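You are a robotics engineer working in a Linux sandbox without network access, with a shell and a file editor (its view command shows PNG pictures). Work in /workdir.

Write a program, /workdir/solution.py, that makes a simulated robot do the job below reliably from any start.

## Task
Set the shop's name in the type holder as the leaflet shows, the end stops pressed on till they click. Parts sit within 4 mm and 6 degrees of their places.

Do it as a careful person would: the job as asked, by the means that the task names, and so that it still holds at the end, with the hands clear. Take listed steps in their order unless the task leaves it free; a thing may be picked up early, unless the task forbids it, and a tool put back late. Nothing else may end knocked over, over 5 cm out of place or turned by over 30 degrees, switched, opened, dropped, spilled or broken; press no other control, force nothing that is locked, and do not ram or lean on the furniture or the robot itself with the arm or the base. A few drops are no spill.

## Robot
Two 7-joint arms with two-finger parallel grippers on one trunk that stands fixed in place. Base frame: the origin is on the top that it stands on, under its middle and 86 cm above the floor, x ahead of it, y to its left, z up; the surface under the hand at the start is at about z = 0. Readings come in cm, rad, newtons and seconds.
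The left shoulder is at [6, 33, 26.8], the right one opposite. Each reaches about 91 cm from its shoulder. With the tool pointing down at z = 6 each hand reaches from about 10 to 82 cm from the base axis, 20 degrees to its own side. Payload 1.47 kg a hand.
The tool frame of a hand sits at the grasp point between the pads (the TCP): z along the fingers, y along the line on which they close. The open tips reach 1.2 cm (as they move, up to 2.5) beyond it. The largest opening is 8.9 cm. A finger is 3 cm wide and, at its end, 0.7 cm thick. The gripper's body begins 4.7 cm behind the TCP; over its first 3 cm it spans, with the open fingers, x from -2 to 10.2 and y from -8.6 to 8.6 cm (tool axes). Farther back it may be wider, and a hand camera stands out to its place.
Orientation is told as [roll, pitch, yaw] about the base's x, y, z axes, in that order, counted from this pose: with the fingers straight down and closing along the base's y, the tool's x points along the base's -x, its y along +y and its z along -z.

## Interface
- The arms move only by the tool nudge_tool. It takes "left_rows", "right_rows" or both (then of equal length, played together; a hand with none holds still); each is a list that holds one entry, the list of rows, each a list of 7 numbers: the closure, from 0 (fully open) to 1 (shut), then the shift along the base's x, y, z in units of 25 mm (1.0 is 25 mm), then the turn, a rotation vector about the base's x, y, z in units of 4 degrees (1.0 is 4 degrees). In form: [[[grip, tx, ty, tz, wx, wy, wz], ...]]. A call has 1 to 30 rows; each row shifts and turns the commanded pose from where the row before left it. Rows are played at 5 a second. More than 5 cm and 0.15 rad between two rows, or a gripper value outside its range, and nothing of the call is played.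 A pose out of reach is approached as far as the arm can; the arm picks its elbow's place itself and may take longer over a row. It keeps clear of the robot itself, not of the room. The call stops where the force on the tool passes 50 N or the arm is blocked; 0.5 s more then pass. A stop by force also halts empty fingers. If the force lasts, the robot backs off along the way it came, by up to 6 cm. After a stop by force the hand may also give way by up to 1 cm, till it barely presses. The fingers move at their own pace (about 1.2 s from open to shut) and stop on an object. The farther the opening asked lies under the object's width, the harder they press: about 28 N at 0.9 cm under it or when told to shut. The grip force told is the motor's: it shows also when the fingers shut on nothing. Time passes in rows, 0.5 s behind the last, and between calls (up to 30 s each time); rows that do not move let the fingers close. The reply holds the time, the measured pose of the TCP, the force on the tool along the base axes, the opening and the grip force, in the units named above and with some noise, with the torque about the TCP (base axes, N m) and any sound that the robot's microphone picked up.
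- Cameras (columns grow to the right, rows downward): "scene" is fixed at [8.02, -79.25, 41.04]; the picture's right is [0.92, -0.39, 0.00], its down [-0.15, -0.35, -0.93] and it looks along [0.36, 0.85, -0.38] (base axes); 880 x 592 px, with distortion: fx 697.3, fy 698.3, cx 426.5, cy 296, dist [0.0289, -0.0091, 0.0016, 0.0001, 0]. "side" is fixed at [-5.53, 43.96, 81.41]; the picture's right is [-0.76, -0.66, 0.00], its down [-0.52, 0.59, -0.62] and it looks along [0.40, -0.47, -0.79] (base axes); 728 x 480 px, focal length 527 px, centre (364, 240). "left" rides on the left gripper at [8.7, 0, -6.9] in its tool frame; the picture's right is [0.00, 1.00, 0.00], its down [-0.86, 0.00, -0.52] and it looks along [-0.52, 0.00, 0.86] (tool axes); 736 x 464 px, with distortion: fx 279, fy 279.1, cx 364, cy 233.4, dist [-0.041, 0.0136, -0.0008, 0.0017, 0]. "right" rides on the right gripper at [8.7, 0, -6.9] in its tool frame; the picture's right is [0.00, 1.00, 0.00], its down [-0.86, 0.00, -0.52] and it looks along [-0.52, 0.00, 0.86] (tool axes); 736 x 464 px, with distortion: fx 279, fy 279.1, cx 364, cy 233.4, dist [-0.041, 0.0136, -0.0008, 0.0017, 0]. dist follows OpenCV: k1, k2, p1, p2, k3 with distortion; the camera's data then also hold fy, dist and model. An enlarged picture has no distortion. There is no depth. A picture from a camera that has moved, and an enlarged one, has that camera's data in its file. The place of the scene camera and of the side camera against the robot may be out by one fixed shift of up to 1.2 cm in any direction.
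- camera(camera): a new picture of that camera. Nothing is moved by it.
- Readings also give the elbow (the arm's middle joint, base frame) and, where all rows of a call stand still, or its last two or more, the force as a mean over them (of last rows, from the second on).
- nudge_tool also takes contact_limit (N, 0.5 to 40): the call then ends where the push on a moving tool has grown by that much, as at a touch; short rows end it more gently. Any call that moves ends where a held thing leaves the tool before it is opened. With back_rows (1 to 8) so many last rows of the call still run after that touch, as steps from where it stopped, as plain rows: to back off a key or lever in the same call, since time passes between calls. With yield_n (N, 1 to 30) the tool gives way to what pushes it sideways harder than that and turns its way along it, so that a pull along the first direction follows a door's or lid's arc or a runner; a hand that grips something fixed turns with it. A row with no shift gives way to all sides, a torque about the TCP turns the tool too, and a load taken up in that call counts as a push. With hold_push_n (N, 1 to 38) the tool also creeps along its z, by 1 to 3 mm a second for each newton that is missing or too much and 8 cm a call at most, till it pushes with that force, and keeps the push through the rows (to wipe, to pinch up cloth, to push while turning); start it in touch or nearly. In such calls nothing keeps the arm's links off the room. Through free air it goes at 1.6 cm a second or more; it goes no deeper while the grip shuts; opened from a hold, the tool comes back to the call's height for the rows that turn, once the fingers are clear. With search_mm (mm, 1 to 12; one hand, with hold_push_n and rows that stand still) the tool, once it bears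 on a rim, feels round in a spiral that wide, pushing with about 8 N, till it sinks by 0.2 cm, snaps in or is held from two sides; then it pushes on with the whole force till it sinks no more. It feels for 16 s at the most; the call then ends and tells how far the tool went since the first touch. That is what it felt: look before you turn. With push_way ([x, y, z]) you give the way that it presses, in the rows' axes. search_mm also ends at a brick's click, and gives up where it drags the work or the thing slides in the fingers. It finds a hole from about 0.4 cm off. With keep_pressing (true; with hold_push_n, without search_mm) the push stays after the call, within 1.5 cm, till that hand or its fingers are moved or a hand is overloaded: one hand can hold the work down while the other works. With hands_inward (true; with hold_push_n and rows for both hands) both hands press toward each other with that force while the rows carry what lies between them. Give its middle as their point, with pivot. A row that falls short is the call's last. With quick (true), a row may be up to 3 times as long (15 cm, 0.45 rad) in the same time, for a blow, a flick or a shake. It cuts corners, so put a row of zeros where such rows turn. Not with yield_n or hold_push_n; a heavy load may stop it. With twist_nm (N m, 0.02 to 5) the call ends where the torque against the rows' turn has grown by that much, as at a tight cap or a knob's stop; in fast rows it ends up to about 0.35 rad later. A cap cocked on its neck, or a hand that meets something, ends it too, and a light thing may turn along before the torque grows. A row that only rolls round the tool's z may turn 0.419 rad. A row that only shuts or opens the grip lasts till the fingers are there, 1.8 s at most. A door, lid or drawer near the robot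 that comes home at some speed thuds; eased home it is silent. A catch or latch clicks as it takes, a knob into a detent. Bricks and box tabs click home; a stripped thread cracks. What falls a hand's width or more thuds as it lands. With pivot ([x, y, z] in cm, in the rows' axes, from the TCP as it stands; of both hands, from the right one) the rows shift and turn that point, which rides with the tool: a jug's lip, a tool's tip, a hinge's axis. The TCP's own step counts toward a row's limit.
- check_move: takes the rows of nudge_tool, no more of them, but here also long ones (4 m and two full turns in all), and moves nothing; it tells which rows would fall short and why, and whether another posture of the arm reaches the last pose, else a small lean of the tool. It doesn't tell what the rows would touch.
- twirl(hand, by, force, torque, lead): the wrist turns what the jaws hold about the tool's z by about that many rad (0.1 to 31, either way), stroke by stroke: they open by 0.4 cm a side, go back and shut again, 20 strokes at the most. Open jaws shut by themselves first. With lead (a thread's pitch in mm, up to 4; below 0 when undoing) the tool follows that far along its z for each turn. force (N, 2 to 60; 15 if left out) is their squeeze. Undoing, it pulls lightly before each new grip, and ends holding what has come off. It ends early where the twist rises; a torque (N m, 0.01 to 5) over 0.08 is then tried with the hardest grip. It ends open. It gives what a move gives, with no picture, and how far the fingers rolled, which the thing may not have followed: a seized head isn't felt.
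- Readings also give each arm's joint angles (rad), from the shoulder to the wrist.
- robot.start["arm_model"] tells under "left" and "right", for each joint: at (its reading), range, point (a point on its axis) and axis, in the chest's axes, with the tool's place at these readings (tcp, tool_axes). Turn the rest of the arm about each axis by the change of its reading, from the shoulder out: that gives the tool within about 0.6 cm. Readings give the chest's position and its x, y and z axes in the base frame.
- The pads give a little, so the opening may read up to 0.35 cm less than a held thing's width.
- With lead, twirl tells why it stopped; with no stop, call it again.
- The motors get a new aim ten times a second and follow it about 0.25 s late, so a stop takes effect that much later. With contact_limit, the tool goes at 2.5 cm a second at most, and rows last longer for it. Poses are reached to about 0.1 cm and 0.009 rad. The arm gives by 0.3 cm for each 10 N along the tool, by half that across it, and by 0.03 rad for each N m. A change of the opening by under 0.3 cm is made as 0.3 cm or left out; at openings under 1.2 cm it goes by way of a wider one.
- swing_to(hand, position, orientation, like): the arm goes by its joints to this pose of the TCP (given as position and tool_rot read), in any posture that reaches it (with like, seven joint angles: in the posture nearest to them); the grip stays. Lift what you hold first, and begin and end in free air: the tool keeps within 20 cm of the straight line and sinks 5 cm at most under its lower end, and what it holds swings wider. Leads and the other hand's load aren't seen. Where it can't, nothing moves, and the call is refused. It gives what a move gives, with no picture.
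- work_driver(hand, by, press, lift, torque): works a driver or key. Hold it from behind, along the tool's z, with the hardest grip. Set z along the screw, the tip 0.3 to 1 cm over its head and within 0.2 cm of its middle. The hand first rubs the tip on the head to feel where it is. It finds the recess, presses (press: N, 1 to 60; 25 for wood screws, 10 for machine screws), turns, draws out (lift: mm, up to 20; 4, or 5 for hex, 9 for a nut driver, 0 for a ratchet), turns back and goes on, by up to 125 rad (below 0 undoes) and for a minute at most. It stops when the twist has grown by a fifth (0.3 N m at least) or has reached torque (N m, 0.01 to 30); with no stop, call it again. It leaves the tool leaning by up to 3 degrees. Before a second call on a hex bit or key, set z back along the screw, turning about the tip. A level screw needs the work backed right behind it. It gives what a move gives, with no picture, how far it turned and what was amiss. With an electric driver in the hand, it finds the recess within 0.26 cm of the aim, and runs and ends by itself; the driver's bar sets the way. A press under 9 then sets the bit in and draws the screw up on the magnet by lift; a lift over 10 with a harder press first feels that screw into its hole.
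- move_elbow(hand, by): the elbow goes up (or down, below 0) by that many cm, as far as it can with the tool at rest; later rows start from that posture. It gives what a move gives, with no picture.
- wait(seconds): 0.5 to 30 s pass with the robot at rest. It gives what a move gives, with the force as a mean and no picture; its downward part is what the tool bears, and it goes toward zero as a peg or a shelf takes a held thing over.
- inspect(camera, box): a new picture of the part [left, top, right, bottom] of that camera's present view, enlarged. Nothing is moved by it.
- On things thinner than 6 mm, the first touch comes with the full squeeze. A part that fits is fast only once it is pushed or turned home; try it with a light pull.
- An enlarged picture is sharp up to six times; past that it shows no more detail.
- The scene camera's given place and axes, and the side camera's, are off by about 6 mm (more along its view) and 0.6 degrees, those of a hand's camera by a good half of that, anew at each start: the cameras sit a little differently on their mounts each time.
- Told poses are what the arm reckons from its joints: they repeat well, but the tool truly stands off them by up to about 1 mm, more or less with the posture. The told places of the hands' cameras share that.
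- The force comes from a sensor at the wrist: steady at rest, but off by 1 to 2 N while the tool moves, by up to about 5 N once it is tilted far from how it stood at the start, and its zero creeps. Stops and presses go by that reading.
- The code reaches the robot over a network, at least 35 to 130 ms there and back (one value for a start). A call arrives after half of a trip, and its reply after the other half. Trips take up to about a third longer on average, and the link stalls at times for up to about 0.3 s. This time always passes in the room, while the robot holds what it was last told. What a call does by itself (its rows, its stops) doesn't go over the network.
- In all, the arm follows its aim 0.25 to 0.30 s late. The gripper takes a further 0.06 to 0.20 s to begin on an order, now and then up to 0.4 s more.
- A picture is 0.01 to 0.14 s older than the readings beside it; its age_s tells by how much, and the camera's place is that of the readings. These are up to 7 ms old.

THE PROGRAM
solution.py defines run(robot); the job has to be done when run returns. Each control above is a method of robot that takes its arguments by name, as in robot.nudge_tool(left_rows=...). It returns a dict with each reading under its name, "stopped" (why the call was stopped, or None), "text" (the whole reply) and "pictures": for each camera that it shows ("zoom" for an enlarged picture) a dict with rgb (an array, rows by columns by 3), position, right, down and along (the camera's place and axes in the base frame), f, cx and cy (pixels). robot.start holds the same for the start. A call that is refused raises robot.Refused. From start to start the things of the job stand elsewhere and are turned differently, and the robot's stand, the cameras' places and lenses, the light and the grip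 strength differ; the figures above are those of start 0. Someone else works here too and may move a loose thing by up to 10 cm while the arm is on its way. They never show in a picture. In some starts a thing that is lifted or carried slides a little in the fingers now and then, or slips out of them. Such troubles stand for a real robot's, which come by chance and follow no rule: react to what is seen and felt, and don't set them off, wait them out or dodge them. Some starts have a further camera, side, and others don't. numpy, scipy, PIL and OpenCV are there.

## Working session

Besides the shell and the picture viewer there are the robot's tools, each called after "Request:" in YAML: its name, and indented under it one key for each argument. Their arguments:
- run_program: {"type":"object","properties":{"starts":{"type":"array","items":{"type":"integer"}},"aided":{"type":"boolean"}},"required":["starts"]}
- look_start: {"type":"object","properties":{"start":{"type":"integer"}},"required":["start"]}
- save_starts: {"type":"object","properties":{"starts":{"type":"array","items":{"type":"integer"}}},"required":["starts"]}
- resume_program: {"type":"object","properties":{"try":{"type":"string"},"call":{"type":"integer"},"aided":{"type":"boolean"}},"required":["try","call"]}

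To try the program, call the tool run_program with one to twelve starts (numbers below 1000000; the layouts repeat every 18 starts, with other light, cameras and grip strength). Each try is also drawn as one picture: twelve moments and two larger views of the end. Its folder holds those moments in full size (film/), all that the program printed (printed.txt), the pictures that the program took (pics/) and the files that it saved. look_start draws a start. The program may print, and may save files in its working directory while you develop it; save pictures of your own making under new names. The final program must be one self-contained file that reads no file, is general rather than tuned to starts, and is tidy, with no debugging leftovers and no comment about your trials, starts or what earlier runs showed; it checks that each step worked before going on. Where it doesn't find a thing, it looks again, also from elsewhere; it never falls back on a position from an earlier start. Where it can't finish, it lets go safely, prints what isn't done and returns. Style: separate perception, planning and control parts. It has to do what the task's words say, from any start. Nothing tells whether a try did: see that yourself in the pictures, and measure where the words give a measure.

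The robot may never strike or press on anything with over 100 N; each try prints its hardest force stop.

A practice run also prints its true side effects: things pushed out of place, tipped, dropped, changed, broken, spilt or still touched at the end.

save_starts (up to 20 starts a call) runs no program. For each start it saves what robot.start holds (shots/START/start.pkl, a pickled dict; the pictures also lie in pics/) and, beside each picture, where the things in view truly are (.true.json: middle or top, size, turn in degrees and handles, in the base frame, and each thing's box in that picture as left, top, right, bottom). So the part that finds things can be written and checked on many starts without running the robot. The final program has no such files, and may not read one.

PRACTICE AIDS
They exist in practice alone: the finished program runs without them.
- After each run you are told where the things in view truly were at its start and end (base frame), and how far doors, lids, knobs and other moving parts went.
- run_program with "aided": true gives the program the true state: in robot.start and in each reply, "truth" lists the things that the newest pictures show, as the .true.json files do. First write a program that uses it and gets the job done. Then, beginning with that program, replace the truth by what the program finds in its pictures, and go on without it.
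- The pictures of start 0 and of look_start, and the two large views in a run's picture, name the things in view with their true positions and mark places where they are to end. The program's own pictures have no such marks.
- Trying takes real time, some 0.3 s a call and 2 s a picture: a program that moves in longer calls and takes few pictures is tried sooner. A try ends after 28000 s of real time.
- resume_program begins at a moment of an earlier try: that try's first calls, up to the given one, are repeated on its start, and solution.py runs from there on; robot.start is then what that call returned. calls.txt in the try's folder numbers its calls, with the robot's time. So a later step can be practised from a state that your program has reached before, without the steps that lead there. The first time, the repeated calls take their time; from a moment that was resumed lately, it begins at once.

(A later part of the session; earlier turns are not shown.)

```bash
cd /workdir && cat src/p_scout.py src/q_handling.py src/r_job.py src/z_run.py
```

```text
# --------------------------------------------------------------------------
# Control: looking
# --------------------------------------------------------------------------

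class Scout:
    """Takes the pictures and keeps the bench up to date."""

    # Camera places (x, y) for the left hand, each with the side of the hand that the camera is on.
    STATIONS = (((25, 46), math.pi / 2), ((36, 28), 0.0), ((25, 5), -math.pi / 2), ((19, 17), math.pi))
    GOOD_FIT = 0.55

    def __init__(self, rig, bench, travel):
        self.rig, self.bench, self.travel = rig, bench, travel
        self.surveys = 0

    def calibrate(self, hand):
        """Finds how the hand's camera sits, from pictures of the fingers over a plain background."""
        rig, best = self.rig, (0.0, Pose())
        for x, y in ((38, 44), (40, 30), (28, 50), (40, 14), (24, 10)):
            if not self.travel.reach(hand, Pose(upright_tool(math.pi, -0.3), (x, y * SIDE[hand], 13))):
                continue
            views, openings = [], []
            for opening, box in ((3.0, (272, 250, 456, 366)), (FULL_OPENING, (131, 255, 315, 371)),
                                 (FULL_OPENING, (413, 255, 597, 371))):
                rig.grip(hand, opening)
                views.append(rig.enlarged(hand, box))
                openings.append(rig.opening(hand))
            error, share = fit_mount_error(views, openings)
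            best = max(best, (share, error), key=lambda item: item[0])
            if share > 0.95:
                break
        rig.mount_error[hand] = best[1]

    def survey(self):
        """Looks over the whole bench, then reads whatever is not where it was known to be."""
        bench, views = self.bench, []
        for hand in HANDS:
            self.rig.grip(hand, FULL_OPENING)
            for (x, y), azimuth in self.STATIONS:
                veer = (0.0, 0.5, -0.5)[self.surveys % 3]
                rot = upright_tool(SIDE[hand] * (azimuth + veer), -0.15)
                eye = np.array([x + 4 * abs(veer), SIDE[hand] * (y + 6 * veer), 33])
                if self.travel.reach(hand, Pose(rot, eye - rot @ CAMERA_MOUNT.pos)):
                    views.append(self.rig.picture(hand))
        self.surveys += 1
        bench.leaflet = bench.leaflet or find_leaflet(views)
        plan = Plan(views, (0, 54), (-62, 62), Boxes(bench.backdrop()))
        bench.trays = max(find_trays(plan), bench.trays, key=len)
        bench.bare_spots = find_bare_spots(plan)
        rough = bench.holder or find_holder(plan)
        if rough is None:
            raise Setback("the type holder wasn't found")
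        spots = [spot for spot in find_spots(plan) if not bench.in_line(spot[0])]
        unread = self._note_spots([spot for spot in spots if spot[2] > 1.35])
        if bench.holder is None:
            self._locate_holder(rough)
        for piece in unread:
            self.read(piece)
        for spot in spots:
            if spot[2] <= 1.35 and len(bench.pieces) < PIECE_COUNT:
                for piece in self._note_spots([spot], complete=False):
                    self.read(piece)

    def _note_spots(self, spots, complete=True):
        """Adds a piece for each spot that none explains; returns them with the pieces that no spot shows."""
        bench = self.bench
        unread = [piece for piece in bench.loose() if piece.name is None or complete]
        for place, dark, _ in spots:
            known = [piece for piece in bench.loose()
                     if piece.dark == dark and np.linalg.norm(piece.pose.pos[:2] - place[:2]) < 1.5]
            unread = [piece for piece in unread if piece not in known or piece.name is None]
            if not known:
                bench.pieces.append(Piece(np.r_[place[:2], bench.level(place) + 1.1], dark))
                unread.append(bench.pieces[-1])
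        return sorted(unread, key=lambda piece: piece.pose.pos[1])

    def _locate_holder(self, rough):
        """Fits the holder from both long sides and tells them apart by the label."""
        bench, views = self.bench, []
        bench.holder, bench.surveyed = rough, True
        for attempt, azimuth in enumerate(heading(rough) + np.array([0.5, -0.5, 0.3, -0.7, 0.7, -0.3]) * math.pi):
            view = self._look(rough.pos + 2.5 * EZ, azimuth, 0.6 + 0.1 * (attempt // 2), 27, 9.5, clear=3.0)
            views += [view] if view else []
            if attempt % 2 and views:
                holder, share = fit_holder(views, rough, 0.5, bench.blockers())
                shades = [[shade for view in views if (shade := label_darkness(view, holder, side)) is not None]
                          for side in (-1, 1)]
                votes = sum(sign * (np.median(seen) - 0.22) for sign, seen in zip((1, -1), shades) if seen)
                if share > 0.5 and abs(votes) > (0.25 if attempt < 5 else 0.08):
                    bench.holder = holder @ Pose(yaw(0.0 if votes > 0 else math.pi))
                    return
        bench.holder, bench.surveyed = None, False
        raise Setback("the type holder's pose wasn't made out")

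    def _look(self, point, azimuth, slant, distance, radius, piece=None, clear=1.8, leeway=0.8):
        """A close-up of a point from about this direction, by the nearer hand if it can; else None."""
        for hand in sorted(HANDS, key=lambda hand: -SIDE[hand] * point[1]):
            options = viewpoints(self.travel.space(hand, piece), self.rig.joints(hand), point, azimuth, slant,
                                 distance, clear, leeway)
            for posture in itertools.islice(options, 4):
                self.rig.grip(hand, FULL_OPENING)
                if self.travel.go(hand, posture):
                    return self.rig.close_up(hand, point, radius)
        return None

    def _sight(self, view, piece, place=None):
        place = piece.pose.pos if place is None else place
        return Sight(view, place, piece.dark, Boxes(self.bench.boxes(piece)[1:]))

    def read(self, piece):
        """Measures and names a piece from several sides; it is struck off if it isn't there."""
        bench, sights, reading, misses = self.bench, [], None, 0
        place, slant = piece.pose.pos, 0.85 if piece.dark else 0.72
        count = 4 if piece.dark else 3
        first = math.pi + 0.7 * piece.moves + 0.9 * len(piece.failed_picks)
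        for k in range(count + 3):
            azimuth, lean, leeway = first + 2 * math.pi * (k + 0.5 * (k >= count)) / count, slant, 0.8
            if reading is not None and not reading.sure and abs(reading.wanted[2]) < 0.6:
                wanted = reading.wanted
                azimuth, lean, leeway = math.atan2(wanted[1], wanted[0]) + 0.4 * (k % 3 - 1), 1.05, 0.5
            view = self._look(place, azimuth, lean, 22, 2.8, piece, leeway=leeway)
            sight = view and self._sight(view, piece, place)
            if sight and sight.hull is not None:
                sights.append(sight)
                place = meeting_point(sights, place) if sights[1:] else view.on_level(sight.middle, place[2])[0]
            elif sight:
                misses += 1
                if misses > len(sights) + 1:
                    break
            if k >= count - 1 and sights[1:]:
                reading = Reading(sights, place, piece.dark)
                if reading.sure and reading.share > 0.7:
                    break
        others = [other for other in bench.pieces if other is not piece and other.name is not None]
        if (reading is None or reading.share < self.GOOD_FIT
                or any(np.linalg.norm(other.pose.pos - reading.pose.pos) < 1.0 for other in others)):
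            bench.pieces.remove(piece)
            return False
        piece.name, piece.sure = reading.name, reading.sure
        piece.pose = bench.settled(reading.name, reading.pose)
        return True

    def refit(self, hand, piece, pose, slack, freedom, axes=np.eye(3)):
        """A piece's pose from one picture taken where the hand is, or None if it isn't about at this pose."""
        sight = self._sight(self.rig.close_up(hand, pose.pos, 2.4), piece, pose.pos)
        if sight.hull is None:
            return None
        fits = [fit_box([sight], pose, piece.half, piece.name, reach, shift_spread=0.01, freedom=freedom, axes=axes)
                for reach in (slack / 2, slack)]
        pose = max(fits, key=lambda fit: fit[2])[0]
        pose, _, share = fit_box([sight], pose, piece.half, piece.name, 0.1, shift_spread=0.01, freedom=freedom, axes=axes)
        return pose if share > self.GOOD_FIT else None

    def holder_from(self, hand, point):
        """The holder's pose as this hand sees it in its present posture."""
        bench = self.bench
        view = self.rig.close_up(hand, np.r_[point[:2], HOLDER_FLOOR], 7.0)
        holder, share = fit_holder([view], bench.holder, 0.2, bench.blockers())
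        return holder if share > 0.5 else bench.holder


# --------------------------------------------------------------------------
# Control: handling the pieces
# --------------------------------------------------------------------------

class Handling:
    """Carries out moves. While a piece is in a hand, held is its pose in that tool."""

    def __init__(self, rig, bench, travel, scout):
        self.rig, self.bench, self.travel, self.scout = rig, bench, travel, scout
        self.hand = self.piece = self.held = None

    def carry_out(self, move):
        self._pick(move)
        if not self.travel.go(self.hand, move.put_posture, self.piece, self.held):
            raise Setback(f"no way was found for the {self.piece.name}")
        self._look_at_load()
        if move.slot is None:
            self._set_down(move.target)
        else:
            self._insert(move)

    def _pose(self):
        return self.rig.tool(self.hand) @ self.held

    def _check_load(self):
        if not self.rig.holds(self.hand):
            raise Setback(f"the {self.piece.name} slipped out")

    def _bring(self, pose, stride, limit):
        """Moves the held piece to a pose; tells whether it touched something on the way."""
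        stopped = self.rig.move(self.hand, pose @ self.held.inv(), stride, contact_limit=limit)
        self._check_load()
        return bool(stopped)

    def _pick(self, move):
        rig, hand, piece, grasp = self.rig, move.hand, move.piece, move.grasp
        if not self.travel.go(hand, move.pick_posture):
            piece.failed_picks.append(piece.pose @ grasp.pose)
            raise Setback(f"no way was found to the {piece.name}")
        rig.grip(hand, grasp.opening)
        seen = self.scout.refit(hand, piece, piece.pose, 0.4, (1, 1, 0.05, 0.02, 0.02, 0.3))
        if seen is None:
            piece.failed_picks.append(piece.pose @ grasp.pose)
            self.scout.read(piece)
            raise Setback(f"the {piece.name} isn't where it was seen")
        piece.pose = seen
        tool = seen @ grasp.pose
        up = way_out(tool)
        blocked = rig.move(hand, tool.shifted(3.0 * up), 0.5, contact_limit=6) or rig.move(hand, tool, 0.2, contact_limit=4)
        if np.linalg.norm(rig.tool(hand).pos - tool.pos) < (0.2 if blocked else 0.3):
            self.held = rig.tool(hand).inv() @ seen
            rig.grip(hand, 0.0)
            if rig.holds(hand) and self._width_fits(hand, piece, grasp):
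                self.hand, self.piece = hand, piece
                piece.moves += 1
                piece.failed_picks = []
                rig.shift(hand, HOVER * up, 0.8)
                self._check_load()
                return
            rig.grip(hand, grasp.opening)
        piece.failed_picks.append(tool)
        rig.shift(hand, HOVER * up, 0.8)
        self.scout.read(piece)
        raise Setback(f"the fingers didn't get round the {piece.name}")

    def _width_fits(self, hand, piece, grasp):
        return abs(self.rig.opening(hand) + 0.04 - grip_width(piece.name, grasp.axis)) < 0.2

    def _look_at_load(self):
        """Finds how the piece sits between the fingers."""
        tool, piece = self.rig.tool(self.hand), self.piece
        up, closing = way_out(tool), tool.rot[:, 1]
        piece.pose = self._pose()
        seen = self.scout.refit(self.hand, piece, piece.pose, 0.5, (0.4, 0.1, 1, 0.02, 0.4, 0.02),
                                np.column_stack([np.cross(closing, up), closing, up]))
        self._check_load()
        if seen is None:
            raise Setback(f"the {piece.name} sits askew in the fingers")
        self.held = tool.inv() @ seen

    def _let_go(self, room):
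        rig, hand = self.rig, self.hand
        self.piece.pose = self._pose()
        rig.grip(hand, rig.opening(hand) + room)
        self.hand = self.piece = self.held = None
        rig.shift(hand, way_out(rig.tool(hand)) * HOVER, 0.8)

    def _set_down(self, target):
        piece = self.piece
        if not self._bring(target.shifted(1.5 * EZ), 0.5, 6):
            self._bring(target.shifted(-0.6 * EZ), 0.12, 3)
        self._let_go(1.6)
        piece.pose = fallen_flat(piece.name, piece.pose)
        self.scout.read(piece)

    def _insert(self, move):
        rig, bench, hand, piece, slot = self.rig, self.bench, self.hand, self.piece, move.slot
        holder = self.scout.holder_from(hand, move.target.pos)
        target = holder @ bench.holder.inv() @ move.target
        along = holder.rot[:, 0]
        drop = least_drop(self.travel.space(hand, piece), move.target @ self.held.inv())
        if drop is None:
            raise Setback(f"the {piece.name} has slid too far in the fingers")
        gap = 0.0 if piece.name == STOP else min(0.3, bench.room_after(slot) / 2)
        entry = target.shifted(-gap * along)
        self._bring(entry.shifted(2.8 * EZ), 0.5, 6)
        self._bring(entry.shifted((drop or -0.25) * EZ), 0.13, 3)
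        if piece.name == STOP:
            self._press_on(target)
        else:
            self._feel_in(target.pos[2] + drop)
            if gap > 0.12:
                rig.shift(hand, 0.1 * EZ)
                self._bring(self._pose().shifted((gap + 0.5) * along), 0.08, 3)
            self._let_go(RELEASE_ROOM)
        piece.slot, piece.pose = slot, move.target
        self._check_seat(hand, piece, target)

    def _feel_in(self, height):
        """Works the held piece into the channel where it has come to bear on a rail or a neighbour."""
        for reach in (2.5, 2, 4):
            if self._pose().pos[2] < height + 0.3:
                return
            self.rig.press(self.hand, 5, search_mm=reach)
            self._check_load()
        if self._pose().pos[2] > height + 0.3:
            raise Setback(f"the {self.piece.name} didn't go into the channel")

    def _press_on(self, target):
        """Feels the held stop onto its pin and presses it till it clicks."""
        rig, hand, piece, clicks = self.rig, self.hand, self.piece, self.rig.clicks
        for reach in (3, 5):
            rig.press(hand, 9, search_mm=reach)
            self._check_load()
            if rig.clicks > clicks or self._pose().pos[2] < target.pos[2] + 0.55:
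                break
        else:
            raise Setback("the end stop didn't find its pin")
        if rig.clicks == clicks:
            rig.press(hand, 16)
        self._let_go(RELEASE_ROOM)
        if rig.clicks == clicks:
            self._push_home(hand, piece, clicks)

    def _push_home(self, hand, piece, clicks):
        """Presses on top of a stop with the shut fingertips."""
        rig = self.rig
        rig.grip(hand, 0.0)
        tool = Pose(levelled(rig.tool(hand).rot), piece.pose.pos + EZ * (piece.half[2] + finger_tip(0.0)))
        rig.move(hand, tool.shifted(1.0 * EZ), 0.5, contact_limit=6)
        rig.move(hand, tool.shifted(-0.8 * EZ), 0.12, contact_limit=4)
        for force in (24, 31, 38, 38):
            if rig.clicks == clicks:
                rig.press(hand, force)
        rig.move(hand, tool.shifted(3.5 * EZ), 0.8)
        rig.grip(hand, 3.0)
        if rig.clicks == clicks:
            self.scout.read(piece)
            raise Setback("the end stop didn't click")

    def _check_seat(self, hand, piece, target):
        seen = self.scout.refit(hand, piece, target, 0.3, (0.3, 0.1, 1, 0.2, 0.2, 0.05), target.rot)
        if seen is None or abs(seen.pos[2] - target.pos[2]) > 0.4 or seen.rot[2, 2] < math.cos(0.08):
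            piece.slot = None
            self.scout.read(piece)
            raise Setback(f"the {piece.name} doesn't sit in its place")

    def put_away(self):
        """After a setback: sets a piece that is still held down on a bare spot, or strikes off a lost one."""
        rig, hand, piece = self.rig, self.hand, self.piece
        if piece is None:
            return
        try:
            if self._pose().pos[2] < 7.0:
                rig.shift(hand, way_out(rig.tool(hand)) * (8.0 - self._pose().pos[2]), 0.8)
            self._check_load()
            planner = Planner(hand, self.travel.space(hand, piece), rig.joints(hand), self.bench, piece)
            rot = levelled(self._pose().rot)
            for target, posture in planner.puts(Pose(rot, EZ * rest_height(piece.name, rot)), self.held.inv(), planner.near):
                if self.travel.go(hand, posture, piece, self.held):
                    self._set_down(target)
                    return
            self._set_down(fallen_flat(piece.name, self._pose()))
        except Setback:
            self.bench.pieces.remove(piece)
            self.hand = self.piece = self.held = None
            rig.grip(hand, 3.0)


# --------------------------------------------------------------------------
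# The job
# --------------------------------------------------------------------------

class Job:
    MOST_SETBACKS = 30

    def __init__(self, robot):
        self.rig = Rig(robot)
        self.bench = Bench([arm.shoulder for arm in self.rig.arms.values()])
        self.travel = Travel(self.rig, self.bench)
        self.scout = Scout(self.rig, self.bench, self.travel)
        self.handling = Handling(self.rig, self.bench, self.travel, self.scout)

    def run(self):
        self.prepare()
        for _ in range(self.MOST_SETBACKS):
            try:
                while self.bench.open_slots():
                    self.step(self.bench.open_slots()[0])
                break
            except Setback as setback:
                self.recover(setback)
        self.finish()

    def prepare(self):
        self.bench.leaflet = find_leaflet(list(self.rig.first_views.values()))
        for hand in sorted(HANDS, key=lambda hand: -SIDE[hand] * self.rig.tool(hand).pos[1]):
            self.travel.park(hand)
        for hand in HANDS:
            self.scout.calibrate(hand)

    def step(self, slot):
        """One move toward filling a slot."""
        pieces = [piece for piece in self.bench.loose() if piece.name == slot.name]
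        if not pieces:
            self.scout.survey()
            if all(piece.name != slot.name for piece in self.bench.loose()):
                raise Setback(f"no {slot.name} was found")
            return
        piece = max(pieces, key=lambda piece: (piece.face_up, -len(piece.failed_picks), piece.moves, piece.pose.rot[2, 2]))
        move = best_move(self.planners(piece), slot)
        if move is None:
            self.scout.read(piece)
            raise Setback(f"no way was found to take the {slot.name}")
        self.handling.carry_out(move)

    def planners(self, piece):
        hands = sorted(HANDS, key=lambda hand: -SIDE[hand] * piece.pose.pos[1])
        return [Planner(hand, self.travel.space(hand, piece), self.rig.joints(hand), self.bench, piece) for hand in hands]

    def recover(self, setback):
        print(f"Trying again: {setback}.")
        self.handling.put_away()

    def finish(self):
        for hand in HANDS:
            self.travel.park(hand)
        missing = [slot.name for slot in self.bench.open_slots()]
        print("Not set: " + ", ".join(missing) + "." if missing else "The name is set and both end stops have clicked.")


def run(robot):
    Job(robot).run()
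```

```bash
cd /workdir && cat src/f_pieces.py exp/dev.py build.sh lg.sh
```

```text
# --------------------------------------------------------------------------
# Perception: the pose and the name of a piece
# --------------------------------------------------------------------------

RIM_WAYS = np.array([(math.cos(a), math.sin(a)) for a in np.arange(32) * math.pi / 16])
BEVEL = 0.038
BOX_TURNS = np.round(Rotation.create_group("O").as_matrix())


def box_edge_model():
    """Points on the edges of the box of half size 1, their directions and the normals of their two faces."""
    points, ways, faces = [], [], []
    for axis, a, b in itertools.product(range(3), (-1, 1), (-1, 1)):
        way, first, second = np.roll(np.eye(3), -axis, axis=0)
        for along in np.linspace(-0.85, 0.85, 12):
            points.append(along * way + a * first + b * second)
            ways.append(way)
            faces.append((a * first, b * second))
    return np.array(points), np.array(ways), np.array(faces)


EDGE_POINTS, EDGE_WAYS, EDGE_FACES = box_edge_model()


class Sight:
    """A close view of one piece, with the outline of its patch of brass or black; hull is None without one."""

    def __init__(self, view, place, dark, blockers):
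        self.view, self.blockers = view, blockers
        self.scale = view.scale(place)
        self.colours = Colours(view, 1.8 if dark else 1.0)
        self.hull = self._patch(self.colours.black if dark else self.colours.brass, view.project(place), dark)
        if self.hull is not None:
            self.middle = (self.hull.min(0) + self.hull.max(0)) / 2
            self.reach = (self.hull @ RIM_WAYS.T).max(0)

    def _patch(self, mask, pixel, dark):
        size = int(self.scale * (0.3 if dark else 0.02)) | 1
        mask = cv2.morphologyEx(mask.astype(np.uint8), cv2.MORPH_OPEN, np.ones((size, size), np.uint8))
        _, labels = cv2.connectedComponents(cv2.dilate(mask, np.ones((5, 5), np.uint8)))
        points, labels = np.c_[columns, rows].astype(np.float32), labels[rows, columns]
        close = np.linalg.norm(points - pixel, axis=1) < 1.3 * self.scale
        if close.sum() < 0.25 * self.scale ** 2:
            return None
        main = labels == np.bincount(labels[close]).argmax()
        core = points[main & (np.linalg.norm(points - pixel, axis=1) < 2.2 * self.scale)]
        away = np.linalg.norm(points - (core.min(0) + core.max(0)) / 2, axis=1) / self.scale
        strays = np.isin(labels, np.unique(labels[away > 2.1])) & ~main
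        return cv2.convexHull(points[(away < 2.1) & ~strays & (main | (not dark))])[:, 0].astype(float)

    def shows(self, points):
        return self.view.shows(points) & ~self.blockers.hide(self.view.pose.pos, points)


def meeting_point(sights, prior):
    """Where the rays through the middles of the patches meet."""
    matrix, target = np.eye(3) * 0.01, prior * 0.01
    for sight in sights:
        ray = sight.view.rays(sight.middle)[0]
        across = np.eye(3) - np.outer(ray, ray)
        matrix, target = matrix + across, target + across @ sight.view.pose.pos
    return np.linalg.solve(matrix, target)


def boxes_from_outlines(sights, place, size_spread):
    """The few boxes (pose, half sizes) that best explain the outlines, tried from many orientations."""
    leans = [(0, 0, 0)] + [(0.45 * math.cos(a), 0.45 * math.sin(a), 0) for a in np.arange(6) * math.pi / 3]
    starts = [turn_vector(turn(lean) @ yaw(k * math.pi / 8)) for lean in leans for k in range(4)]
    x = np.array([(*place, *start, 1.0, 1.0, 1.0) for start in starts])
    prior, stiffness = x.copy(), np.diag(1 / np.array([0.3] * 3 + [3.0] * 3 + [size_spread] * 3) ** 2)

    def misfits(trials):
        rots = Rotation.from_rotvec(trials[:, 3:6]).as_matrix()
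        corners = np.einsum("nij,nkj->nki", rots, CORNERS * trials[:, None, 6:]) + trials[:, None, :3]
        return np.hstack([((s.view.project(corners) @ RIM_WAYS.T).max(1) - s.reach) / s.scale for s in sights])

    for soft in np.geomspace(0.2, 0.06, 22):
        trials = x[:, None] + np.vstack([np.zeros(9), np.eye(9) * 0.003])
        values = misfits(trials.reshape(-1, 9)).reshape(len(x), 10, -1)
        r, jac = values[:, 0], (values[:, 1:] - values[:, :1]) / 0.003
        weighted = jac / (soft ** 2 + r ** 2)[:, None]
        slope = weighted @ r[..., None] + stiffness @ (x - prior)[..., None]
        x = x - np.linalg.solve(weighted @ np.swapaxes(jac, 1, 2) + stiffness + 5 * np.eye(9), slope)[..., 0]
    boxes = []
    for best in x[np.argsort(np.log1p((misfits(x) / 0.06) ** 2).sum(1))]:
        pose = Pose(turn(best[3:6]), best[:3])
        if all(np.abs(other.rot.T @ pose.rot).max(1).min() < 0.99 for other, _ in boxes):
            boxes.append((pose, best[6:]))
    return boxes[:3]


@functools.cache
def glyph_image(name, step, extent):
    """A letter as seen from straight ahead; rows run up y."""
    size = 2 * np.round(np.array(extent) / step).astype(int) + 1
    image = np.zeros(size[::-1] * 8, np.uint8)
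    lines = [np.round((np.array(line) / step + size / 2) * 8 - 0.5).astype(np.int32) for line in STROKES[name]]
    cv2.polylines(image, lines, False, 255, int(round(8 * STROKE_WIDTH / step)))
    return cv2.resize(image, tuple(size), interpolation=cv2.INTER_AREA).astype(np.float32) / 255


@functools.cache
def glyph_edges(name):
    """Points (x, y) on a letter's outline and their directions."""
    image = (glyph_image(name, 0.01, (1.2, 1.2)) > 0.5).astype(np.uint8)
    rings = [ring[:, 0] / 100 - 1.2 for ring in cv2.findContours(image, cv2.RETR_LIST, cv2.CHAIN_APPROX_NONE)[0]]
    ways = [np.roll(ring, -5, 0) - np.roll(ring, 5, 0) for ring in rings]
    return np.vstack(rings)[::16], unit_rows(np.vstack(ways)[::16])


def piece_edges(sight, pose, half, name):
    """A piece's edge points as shares of its half sizes, their directions and which of them this sight shows."""
    points, ways, eye = EDGE_POINTS * half, EDGE_WAYS, pose.into(sight.view.pose.pos)
    seen = np.einsum("pfi,pi->pf", EDGE_FACES, unit_rows(eye - points)).max(1) > 0.05
    if name == STOP:
        points[points[:, 2] > STOP_SEAM, 1] *= 0.96
    elif name is not None and eye[2] > half[2] + 1:
        outline, along = glyph_edges(name)
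        for level in half[2] + np.array([0.0, 0.5, 1.0]) * RELIEF:
            through = (points + (eye - points) * ((level - points[:, 2:]) / (eye[2] - points[:, 2:])))[:, :2]
            seen &= np.linalg.norm(through[:, None] - outline, axis=2).min(1) > 0.11
        points = np.vstack([points, np.c_[outline, np.full(len(outline), half[2] + RELIEF + BEVEL)]])
        ways = np.vstack([ways, np.c_[along, np.zeros(len(along))]])
        seen = np.r_[seen, np.full(len(outline), facing(sight, pose, half) > 0.4)]
        points[len(EDGE_POINTS):, :2] *= half[:2] / (half[:2] - BEVEL)
    return points / half, ways, seen & sight.shows(pose.out(points))


def fit_box(sights, pose, half, name=None, slack=0.15, size_spread=0.001, shift_spread=0.05, freedom=np.ones(6),
            axes=np.eye(3)):
    """A box moved till its edges lie on those of the pictures, each of which may be out by a small shift.

    freedom scales how far it may shift along and turn about the given axes. Returns its pose, its half
    sizes and the share of its edges that was found.
    """
    models = [piece_edges(sight, pose, half, name) for sight in sights]
    to_camera = [sight.view.pose.inv() for sight in sights]

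    def moved(x):
        return pose.nudged(np.r_[axes @ x[:3], axes @ x[3:6]])

    def outline(x, k):
        points, ways, seen = models[k]
        placed = to_camera[k] @ moved(x)
        return placed.out(points * (x[6:9] - BEVEL)) + (*x[9 + 2 * k:11 + 2 * k], 0.0), ways @ placed.rot.T, seen

    scale = np.mean([sight.scale for sight in sights])
    reaches = [max(4, int(slack * scale * k)) for k in (1.0, 0.7, 0.45, 0.3)] + [4]
    spread = [*(slack * np.asarray(freedom)), *[size_spread] * 3, *[shift_spread] * 2 * len(sights)]
    x, share = fit_edges([sight.view for sight in sights], outline, np.r_[np.zeros(6), half, np.zeros(2 * len(sights))],
                         spread, reaches, lambda slopes, k: np.linalg.norm(slopes, axis=2), 0.025, 0.04 * scale)
    return moved(x), x[6:9], share


def facing(sight, pose, half):
    """The cosine of the angle under which a sight sees the +z face of a box."""
    return unit(pose.into(sight.view.pose.pos) - EZ * half[2])[2]


def face_patch(sight, pose, level, image, extent, step):
    """An image on the plane z = level of a pose, as seen from straight ahead; rows run up y."""
    x, y = np.meshgrid(*(np.arange(-round(e / step), round(e / step) + 1) * step for e in extent))
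    points = pose.out(np.dstack([x, y, np.full(x.shape, level)]))
    return sight.view.sample(image.astype(np.float32), sight.view.project(points))


def face_sights(sights, pose, half):
    """The sights that show the +z face of a box, each with a weight."""
    points = pose.out([(0.7 * x * half[0], 0.7 * y * half[1], half[2] + 0.05) for x in (-1, 0, 1) for y in (-1, 0, 1)])
    turned_to = [(sight, min(1.0, (facing(sight, pose, half) - 0.2) / 0.35)) for sight in sights]
    return [(sight, weight * np.clip(3 * sight.shows(points).mean() - 1.5, 0, 1))
            for sight, weight in turned_to if weight > 0]


def letter_scores(shown, pose, half):
    """How well each letter, the right way up, explains the +z face of a box."""
    scores = dict.fromkeys(STROKES, 0.0)
    trust = min(1.0, sum(weight for _, weight in shown)) / max(sum(weight for _, weight in shown), 1e-6)
    for sight, weight in shown:
        bare = face_patch(sight, pose, half[2], sight.colours.brass, 0.8 * half[:2], 0.1).mean()
        for name in STROKES:
            match = 0.0
            if bare < 0.85:
                extent = (round(WIDTHS[name] / 2 - 0.04, 2), 1.0)
                patch = face_patch(sight, pose, half[2] + RELIEF, sight.view.log[..., 1], np.add(extent, 0.16), 0.04)
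                match = cv2.matchTemplate(patch, glyph_image(name, 0.04, extent), cv2.TM_CCOEFF_NORMED).max()
            scores[name] += trust * weight * 20 * (match - 0.45)
    return scores


def stop_marks(shown, pose, half):
    """Evidence for a hole in the +z face of a box, and for a seam across that face on its +y side."""
    hole = seam = 0.0
    for sight, weight in shown:
        patch = face_patch(sight, pose, half[2], sight.view.log[..., 1], (0.8, 0.8), 0.02)
        radius = np.hypot(*np.meshgrid(*[np.linspace(-0.8, 0.8, 81)] * 2))
        around = np.percentile(patch[(radius > 0.5) & (radius < 0.7)], 30)
        hole += weight * np.clip((around - np.percentile(patch[radius < 0.28], 40)) / 0.06 - 2, -2, 5)
        ridge = np.abs(np.convolve(patch.mean(1), (-1, -1, 2, 2, -1, -1), "same"))[4:-4] / 4
        line = ridge[np.abs(np.linspace(-0.72, 0.72, 73) - STOP_SEAM) < 0.11].max()
        seam += weight * np.clip(line / (np.percentile(ridge, 70) + 0.002) / 1.5 - 2, -1, 3)
    return hole, seam


class Reading:
    """What a piece is and how it lies, from all its sights.

    share tells how well its box fits. sure is False while the face that settles its name or its way up
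    has not been seen; wanted is then the direction from which that face would show.
    """

    def __init__(self, sights, place, dark):
        boxes = boxes_from_outlines(sights, meeting_point(sights, place), 0.02 if dark else 0.1)
        fits = [fit_box(sights, *box, size_spread=0.015 if dark else 0.1) for box in boxes]
        pose, half, self.share = max(fits, key=lambda fit: fit[2])
        turned = [(pose @ Pose(rot), np.abs(rot.T) @ half) for rot in BOX_TURNS]
        shown = [face_sights(sights, *box) for box in turned]
        options = self._stop_options(turned, shown) if dark else self._letter_options(turned, shown)
        options = [(score - 0.8 * np.log1p(((turned[k][1] - body_half(name)) / 0.025) ** 2).sum(), name, k)
                   for score, name, k in options]
        score, self.name, best = max(options)
        pose = turned[best][0]
        rival = max(s for s, name, k in options if name != self.name or not self._same(pose, turned[k][0]))
        seen = sum(weight for _, weight in shown[best])
        self.margin = score - rival
        self.sure = self.margin > 2.0 and (dark or (seen > 0.4 and score > 0))
        self.wanted = pose.rot[:, 2] * (-1 if dark else 1)
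        self.pose, _, self.share = fit_box(sights, pose, body_half(self.name), self.name, 0.12)

    def _same(self, pose, other):
        """Whether two orientations agree; a near-square outline is settled later, in the grip."""
        axes = np.diag(pose.rot.T @ other.rot)
        return axes[2] > 0.5 and (self.name in (STOP, "O") or axes[1] > 0.5
                                  or (axes[1] < -0.5 and self.name in SAME_UPSIDE_DOWN))

    @staticmethod
    def _letter_options(turned, shown):
        return [(score, name, k) for k, box in enumerate(turned) for name, score in letter_scores(shown[k], *box).items()]

    @staticmethod
    def _stop_options(turned, shown):
        holes, seams = np.array([stop_marks(sights, *box) for sights, box in zip(shown, turned)]).T
        ups, normals = (np.array([pose.rot[:, axis] for pose, _ in turned]) for axis in (1, 2))
        return [(holes[normals @ top < -0.5].mean() + seams[ups @ top > 0.5].sum(), STOP, k)
                for k, top in enumerate(normals)]


# ---------------- development wrapper (never part of the final program) ----------------
import pickle, time, traceback, re
np.set_printoptions(precision=2,suppress=True,linewidth=200)
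_print=print
class Dev: rig=None; n=0; pic=0; truth={}; job=None; last=None
def print(*a,**k):
    with open('out.txt','a') as f: _print('[%d t%.0f]'%(Dev.n,Dev.rig.state['t'] if Dev.rig else 0),*a,**k,file=f)
    if a and isinstance(a[0],str) and a[0].startswith(('Trying','Not set','The name')): _print(*a)
def dev_wrap(cls,name,after=None,before=None):
    old=getattr(cls,name)
    def new(self,*a,**k):
        if before: before(self,*a,**k)
        r=old(self,*a,**k)
        if after: after(self,r,*a,**k)
        return r
    setattr(cls,name,new)
def dev_call(self,r,control,**k):
    Dev.n+=1
    for t in r.get('truth') or []: Dev.truth[(t['name'],tuple(t['centre']))]=t
    if control in('camera','inspect'): Dev.last=r.get('truth'); Dev.pic=Dev.n; return
    h=k.get('hand') or ('left' if 'left_rows' in k else 'right')
    opts={a:b for a,b in k.items() if a in('contact_limit','hold_push_n','search_mm')}
    extra=[l for l in r['text'].split('\n') if not re.match(r'(t|left_|right_|chest)[\w ]*:',l) and l.strip()] if 'search_mm' in k else ''
    tl=self.tool(h)
    print('   ',control[:5],h[0],opts or '',tl.pos,'F',np.array(r[h+'_wrist_force']),'op',r[h+'_opening'],r[h+'_gripper_force'],r['stopped'] or '',r.get('heard') or '',extra or '')
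dev_wrap(Rig,'_call',dev_call,lambda self,*a,**k:setattr(Dev,'rig',self))
def dev_truth(pos):
    if not Dev.last: return ''
    t=min(Dev.last,key=lambda t:np.linalg.norm(t['centre']-pos))
    return '| truth %s err %s yaw %s tilt %s'%(t['name'],pos-t['centre'],t['yaw'],t['tilt'])
def dev_pose(p,name): return '%s yaw %.1f tilt %.1f %s'%(p.pos,math.degrees(heading(p)),math.degrees(math.acos(min(1,p.rot[2,2]))),dev_truth(p.out(EZ*(0 if name==STOP else .1))))
dev_wrap(Reading,'__init__',lambda s,r,sights,*a:print('  reading',len(sights),s.name,'share %.2f margin %.1f'%(s.share,s.margin),s.sure,dev_pose(s.pose,s.name)))
dev_wrap(Scout,'read',lambda s,r,p:print('READ',r,p.name,p.sure,dev_pose(p.pose,p.name)))
dev_wrap(Scout,'calibrate',lambda s,r,h:print('CALIB',h,s.rig.mount_error[h].pos,turn_vector(s.rig.mount_error[h].rot)*1000))
dev_wrap(Scout,'survey',lambda s,r:print('SURVEYED',[p.name for p in s.bench.loose()],len(s.bench.trays),len(s.bench.bare_spots)),lambda s:print('SURVEY'))
dev_wrap(Scout,'_locate_holder',lambda s,r,h:print('HOLDER',s.bench.holder.pos,math.degrees(heading(s.bench.holder))))
dev_wrap(Scout,'holder_from',lambda s,r,h,p:print('  holder here',r is not s.bench.holder,r.into(p)-s.bench.holder.into(p),'%.2f'%math.degrees(heading(r)-heading(s.bench.holder))))
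_fit_box=fit_box
def fit_box(sights,pose,half,name=None,*a,**k):
    r=_fit_box(sights,pose,half,name,*a,**k); Dev.fit=(sights,r); return r
def dev_refit(s,r,h,p,pose,*a,**k):
    sights,(q,half,share)=Dev.fit; v=sights[0].view
    print('  refit',p.name,r is not None,'share %.2f'%share,'moved',pose.into(q.pos),np.degrees(turn_vector(pose.rot.T@q.rot)),dev_pose(q,p.name))
    im=np.ascontiguousarray(v.rgb[:,:,::-1]); pts,_,seen=piece_edges(sights[0],q,half,p.name)
    for x in v.project(q.out(pts*half))[seen]: cv2.circle(im,tuple(int(round(c)) for c in np.clip(x,-999,999)),1,(0,0,255),-1)
    cv2.putText(im,'%d %s %.2f'%(Dev.n,p.name,share),(140,30),0,.9,(255,255,0),2); cv2.imwrite('fit_%04d.jpg'%Dev.n,im[:,130:610])
dev_wrap(Scout,'refit',dev_refit)
_fme=fit_mount_error
def fit_mount_error(v,o):
    r=_fme(v,o); print('  calib share %.2f'%r[1],r[0].pos,turn_vector(r[0].rot)*1000); return r
def dev_move(s,m):
    a,c=m.piece.pose@m.grasp.pose,m.target@m.grasp.pose
    print('MOVE',m.piece.name,m.hand,m.piece.pose.pos,'up',m.piece.pose.rot[2],'->','slot' if m.slot else 'stage',m.target.pos,'ax%d op%.1f cost %.1f tilt %.0f/%.0f'%(m.grasp.axis,m.grasp.opening,m.grasp.cost,np.degrees(np.arccos(min(1,-a.rot[2,2]))),np.degrees(np.arccos(min(1,-c.rot[2,2])))),'cpu %.0f'%time.process_time())
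dev_wrap(Handling,'carry_out',None,dev_move)
def dev_load(s,r,*a,**k):
    if s.piece is not None and s.bench.holder is not None:
        p=s.bench.holder.inv()@s._pose()
        if abs(p.pos[1])<2 and p.pos[2]<6: print('      piece in holder',p.pos-EZ*(HOLDER_FLOOR+s.piece.half[2]))
dev_wrap(Handling,'_check_load',dev_load)
_least=least_drop
def least_drop(*a):
    r=_least(*a); print('  drop',r); return r
dev_wrap(Space,'route',lambda s,r,*a,**k:r is None and print('   no route'))
dev_wrap(Rig,'swing',lambda s,r,h,q:r or print('   swing failed',q,s.joints(h)))
def dev_checkpoint(s,slot):
    rig=s.rig; keep=rig.robot,rig.state; rig.robot=None; rig.state={k:v for k,v in rig.state.items() if k!='pictures'}
    views=rig.first_views; rig.first_views={h:View.__new__(View) for h in HANDS}
    for h in HANDS: rig.first_views[h].__dict__={k:v for k,v in views[h].__dict__.items() if k not in('rgb','_log')}
    import sys,types
    m=sys.modules.setdefault(Job.__module__,types.ModuleType(Job.__module__)); m.__dict__.update({k:v for k,v in globals().items() if isinstance(v,type)})
    try: pickle.dump(s,open('job_%04d.pkl'%Dev.n,'wb'))
    except Exception as e: print('pickle',e)
    rig.robot,rig.state=keep; rig.first_views=views
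dev_wrap(Job,'step',None,dev_checkpoint)
class DevUnpickler(pickle.Unpickler):
    def find_class(self,m,n): return globals()[n] if n in globals() and isinstance(globals()[n],type) and not m.startswith(('numpy','scipy','builtins')) else super().find_class(m,n)
def run(robot):
    try:
        if RESUME:
            import base64,io,zlib
            job=DevUnpickler(io.BytesIO(zlib.decompress(base64.b64decode(RESUME[1])))).load(); job.rig.robot=robot; job.prepare=lambda:None; Dev.n=RESUME[0]; Dev.rig=job.rig
            job.run.__func__(job)
        else: Job(robot).run()
    except Exception:
        print(traceback.format_exc()); _print('CRASH',traceback.format_exc()[-300:])
    print('END cpu %.0f'%time.process_time())
#!/bin/bash
# build.sh [final | path/to/job_NNNN.pkl]
cd /workdir
if [ "$1" = final ]; then cat src/[a-z]_*.py > solution.py
else
  cat src/[a-y]_*.py exp/dev.py > solution.py
  python3 - "$1" >> solution.py <<'P'
import sys,base64,zlib,re
f=sys.argv[1]
print('RESUME=None' if not f else 'RESUME=(%d,%r)'%(int(re.search(r'job_(\d+)',f)[1]),base64.b64encode(zlib.compress(open(f,'rb').read())).decode()))
P
fi
python3 -c "import ast;ast.parse(open('solution.py').read())" && wc -l solution.py
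#!/bin/bash
# lg.sh RUNDIR FROM TO [width] : log without plain swings / grips
awk -v a=$2 -v b=$3 '{n=substr($1,2)+0} n>=a&&n<=b' runs/$1/out.txt | grep -vE '^\[[0-9]+ t[0-9]+\]     swing [lr] .* [0-9.]+  +$' | sed -E "s/stopped in row ([0-9]+) \([a-z]+ hand\): /r\1 /; s/the force on the tool changed.*/TOUCH/; s/; the commanded pose.*//; s/'contact_limit'/cl/; s/'hold_push_n'/push/; s/'search_mm'/s/; s/ t[0-9]+\]/]/; s/  +/ /g; s/truth (letter )?//; s/ type err/ e/" | cut -c1-${4:-170}
```

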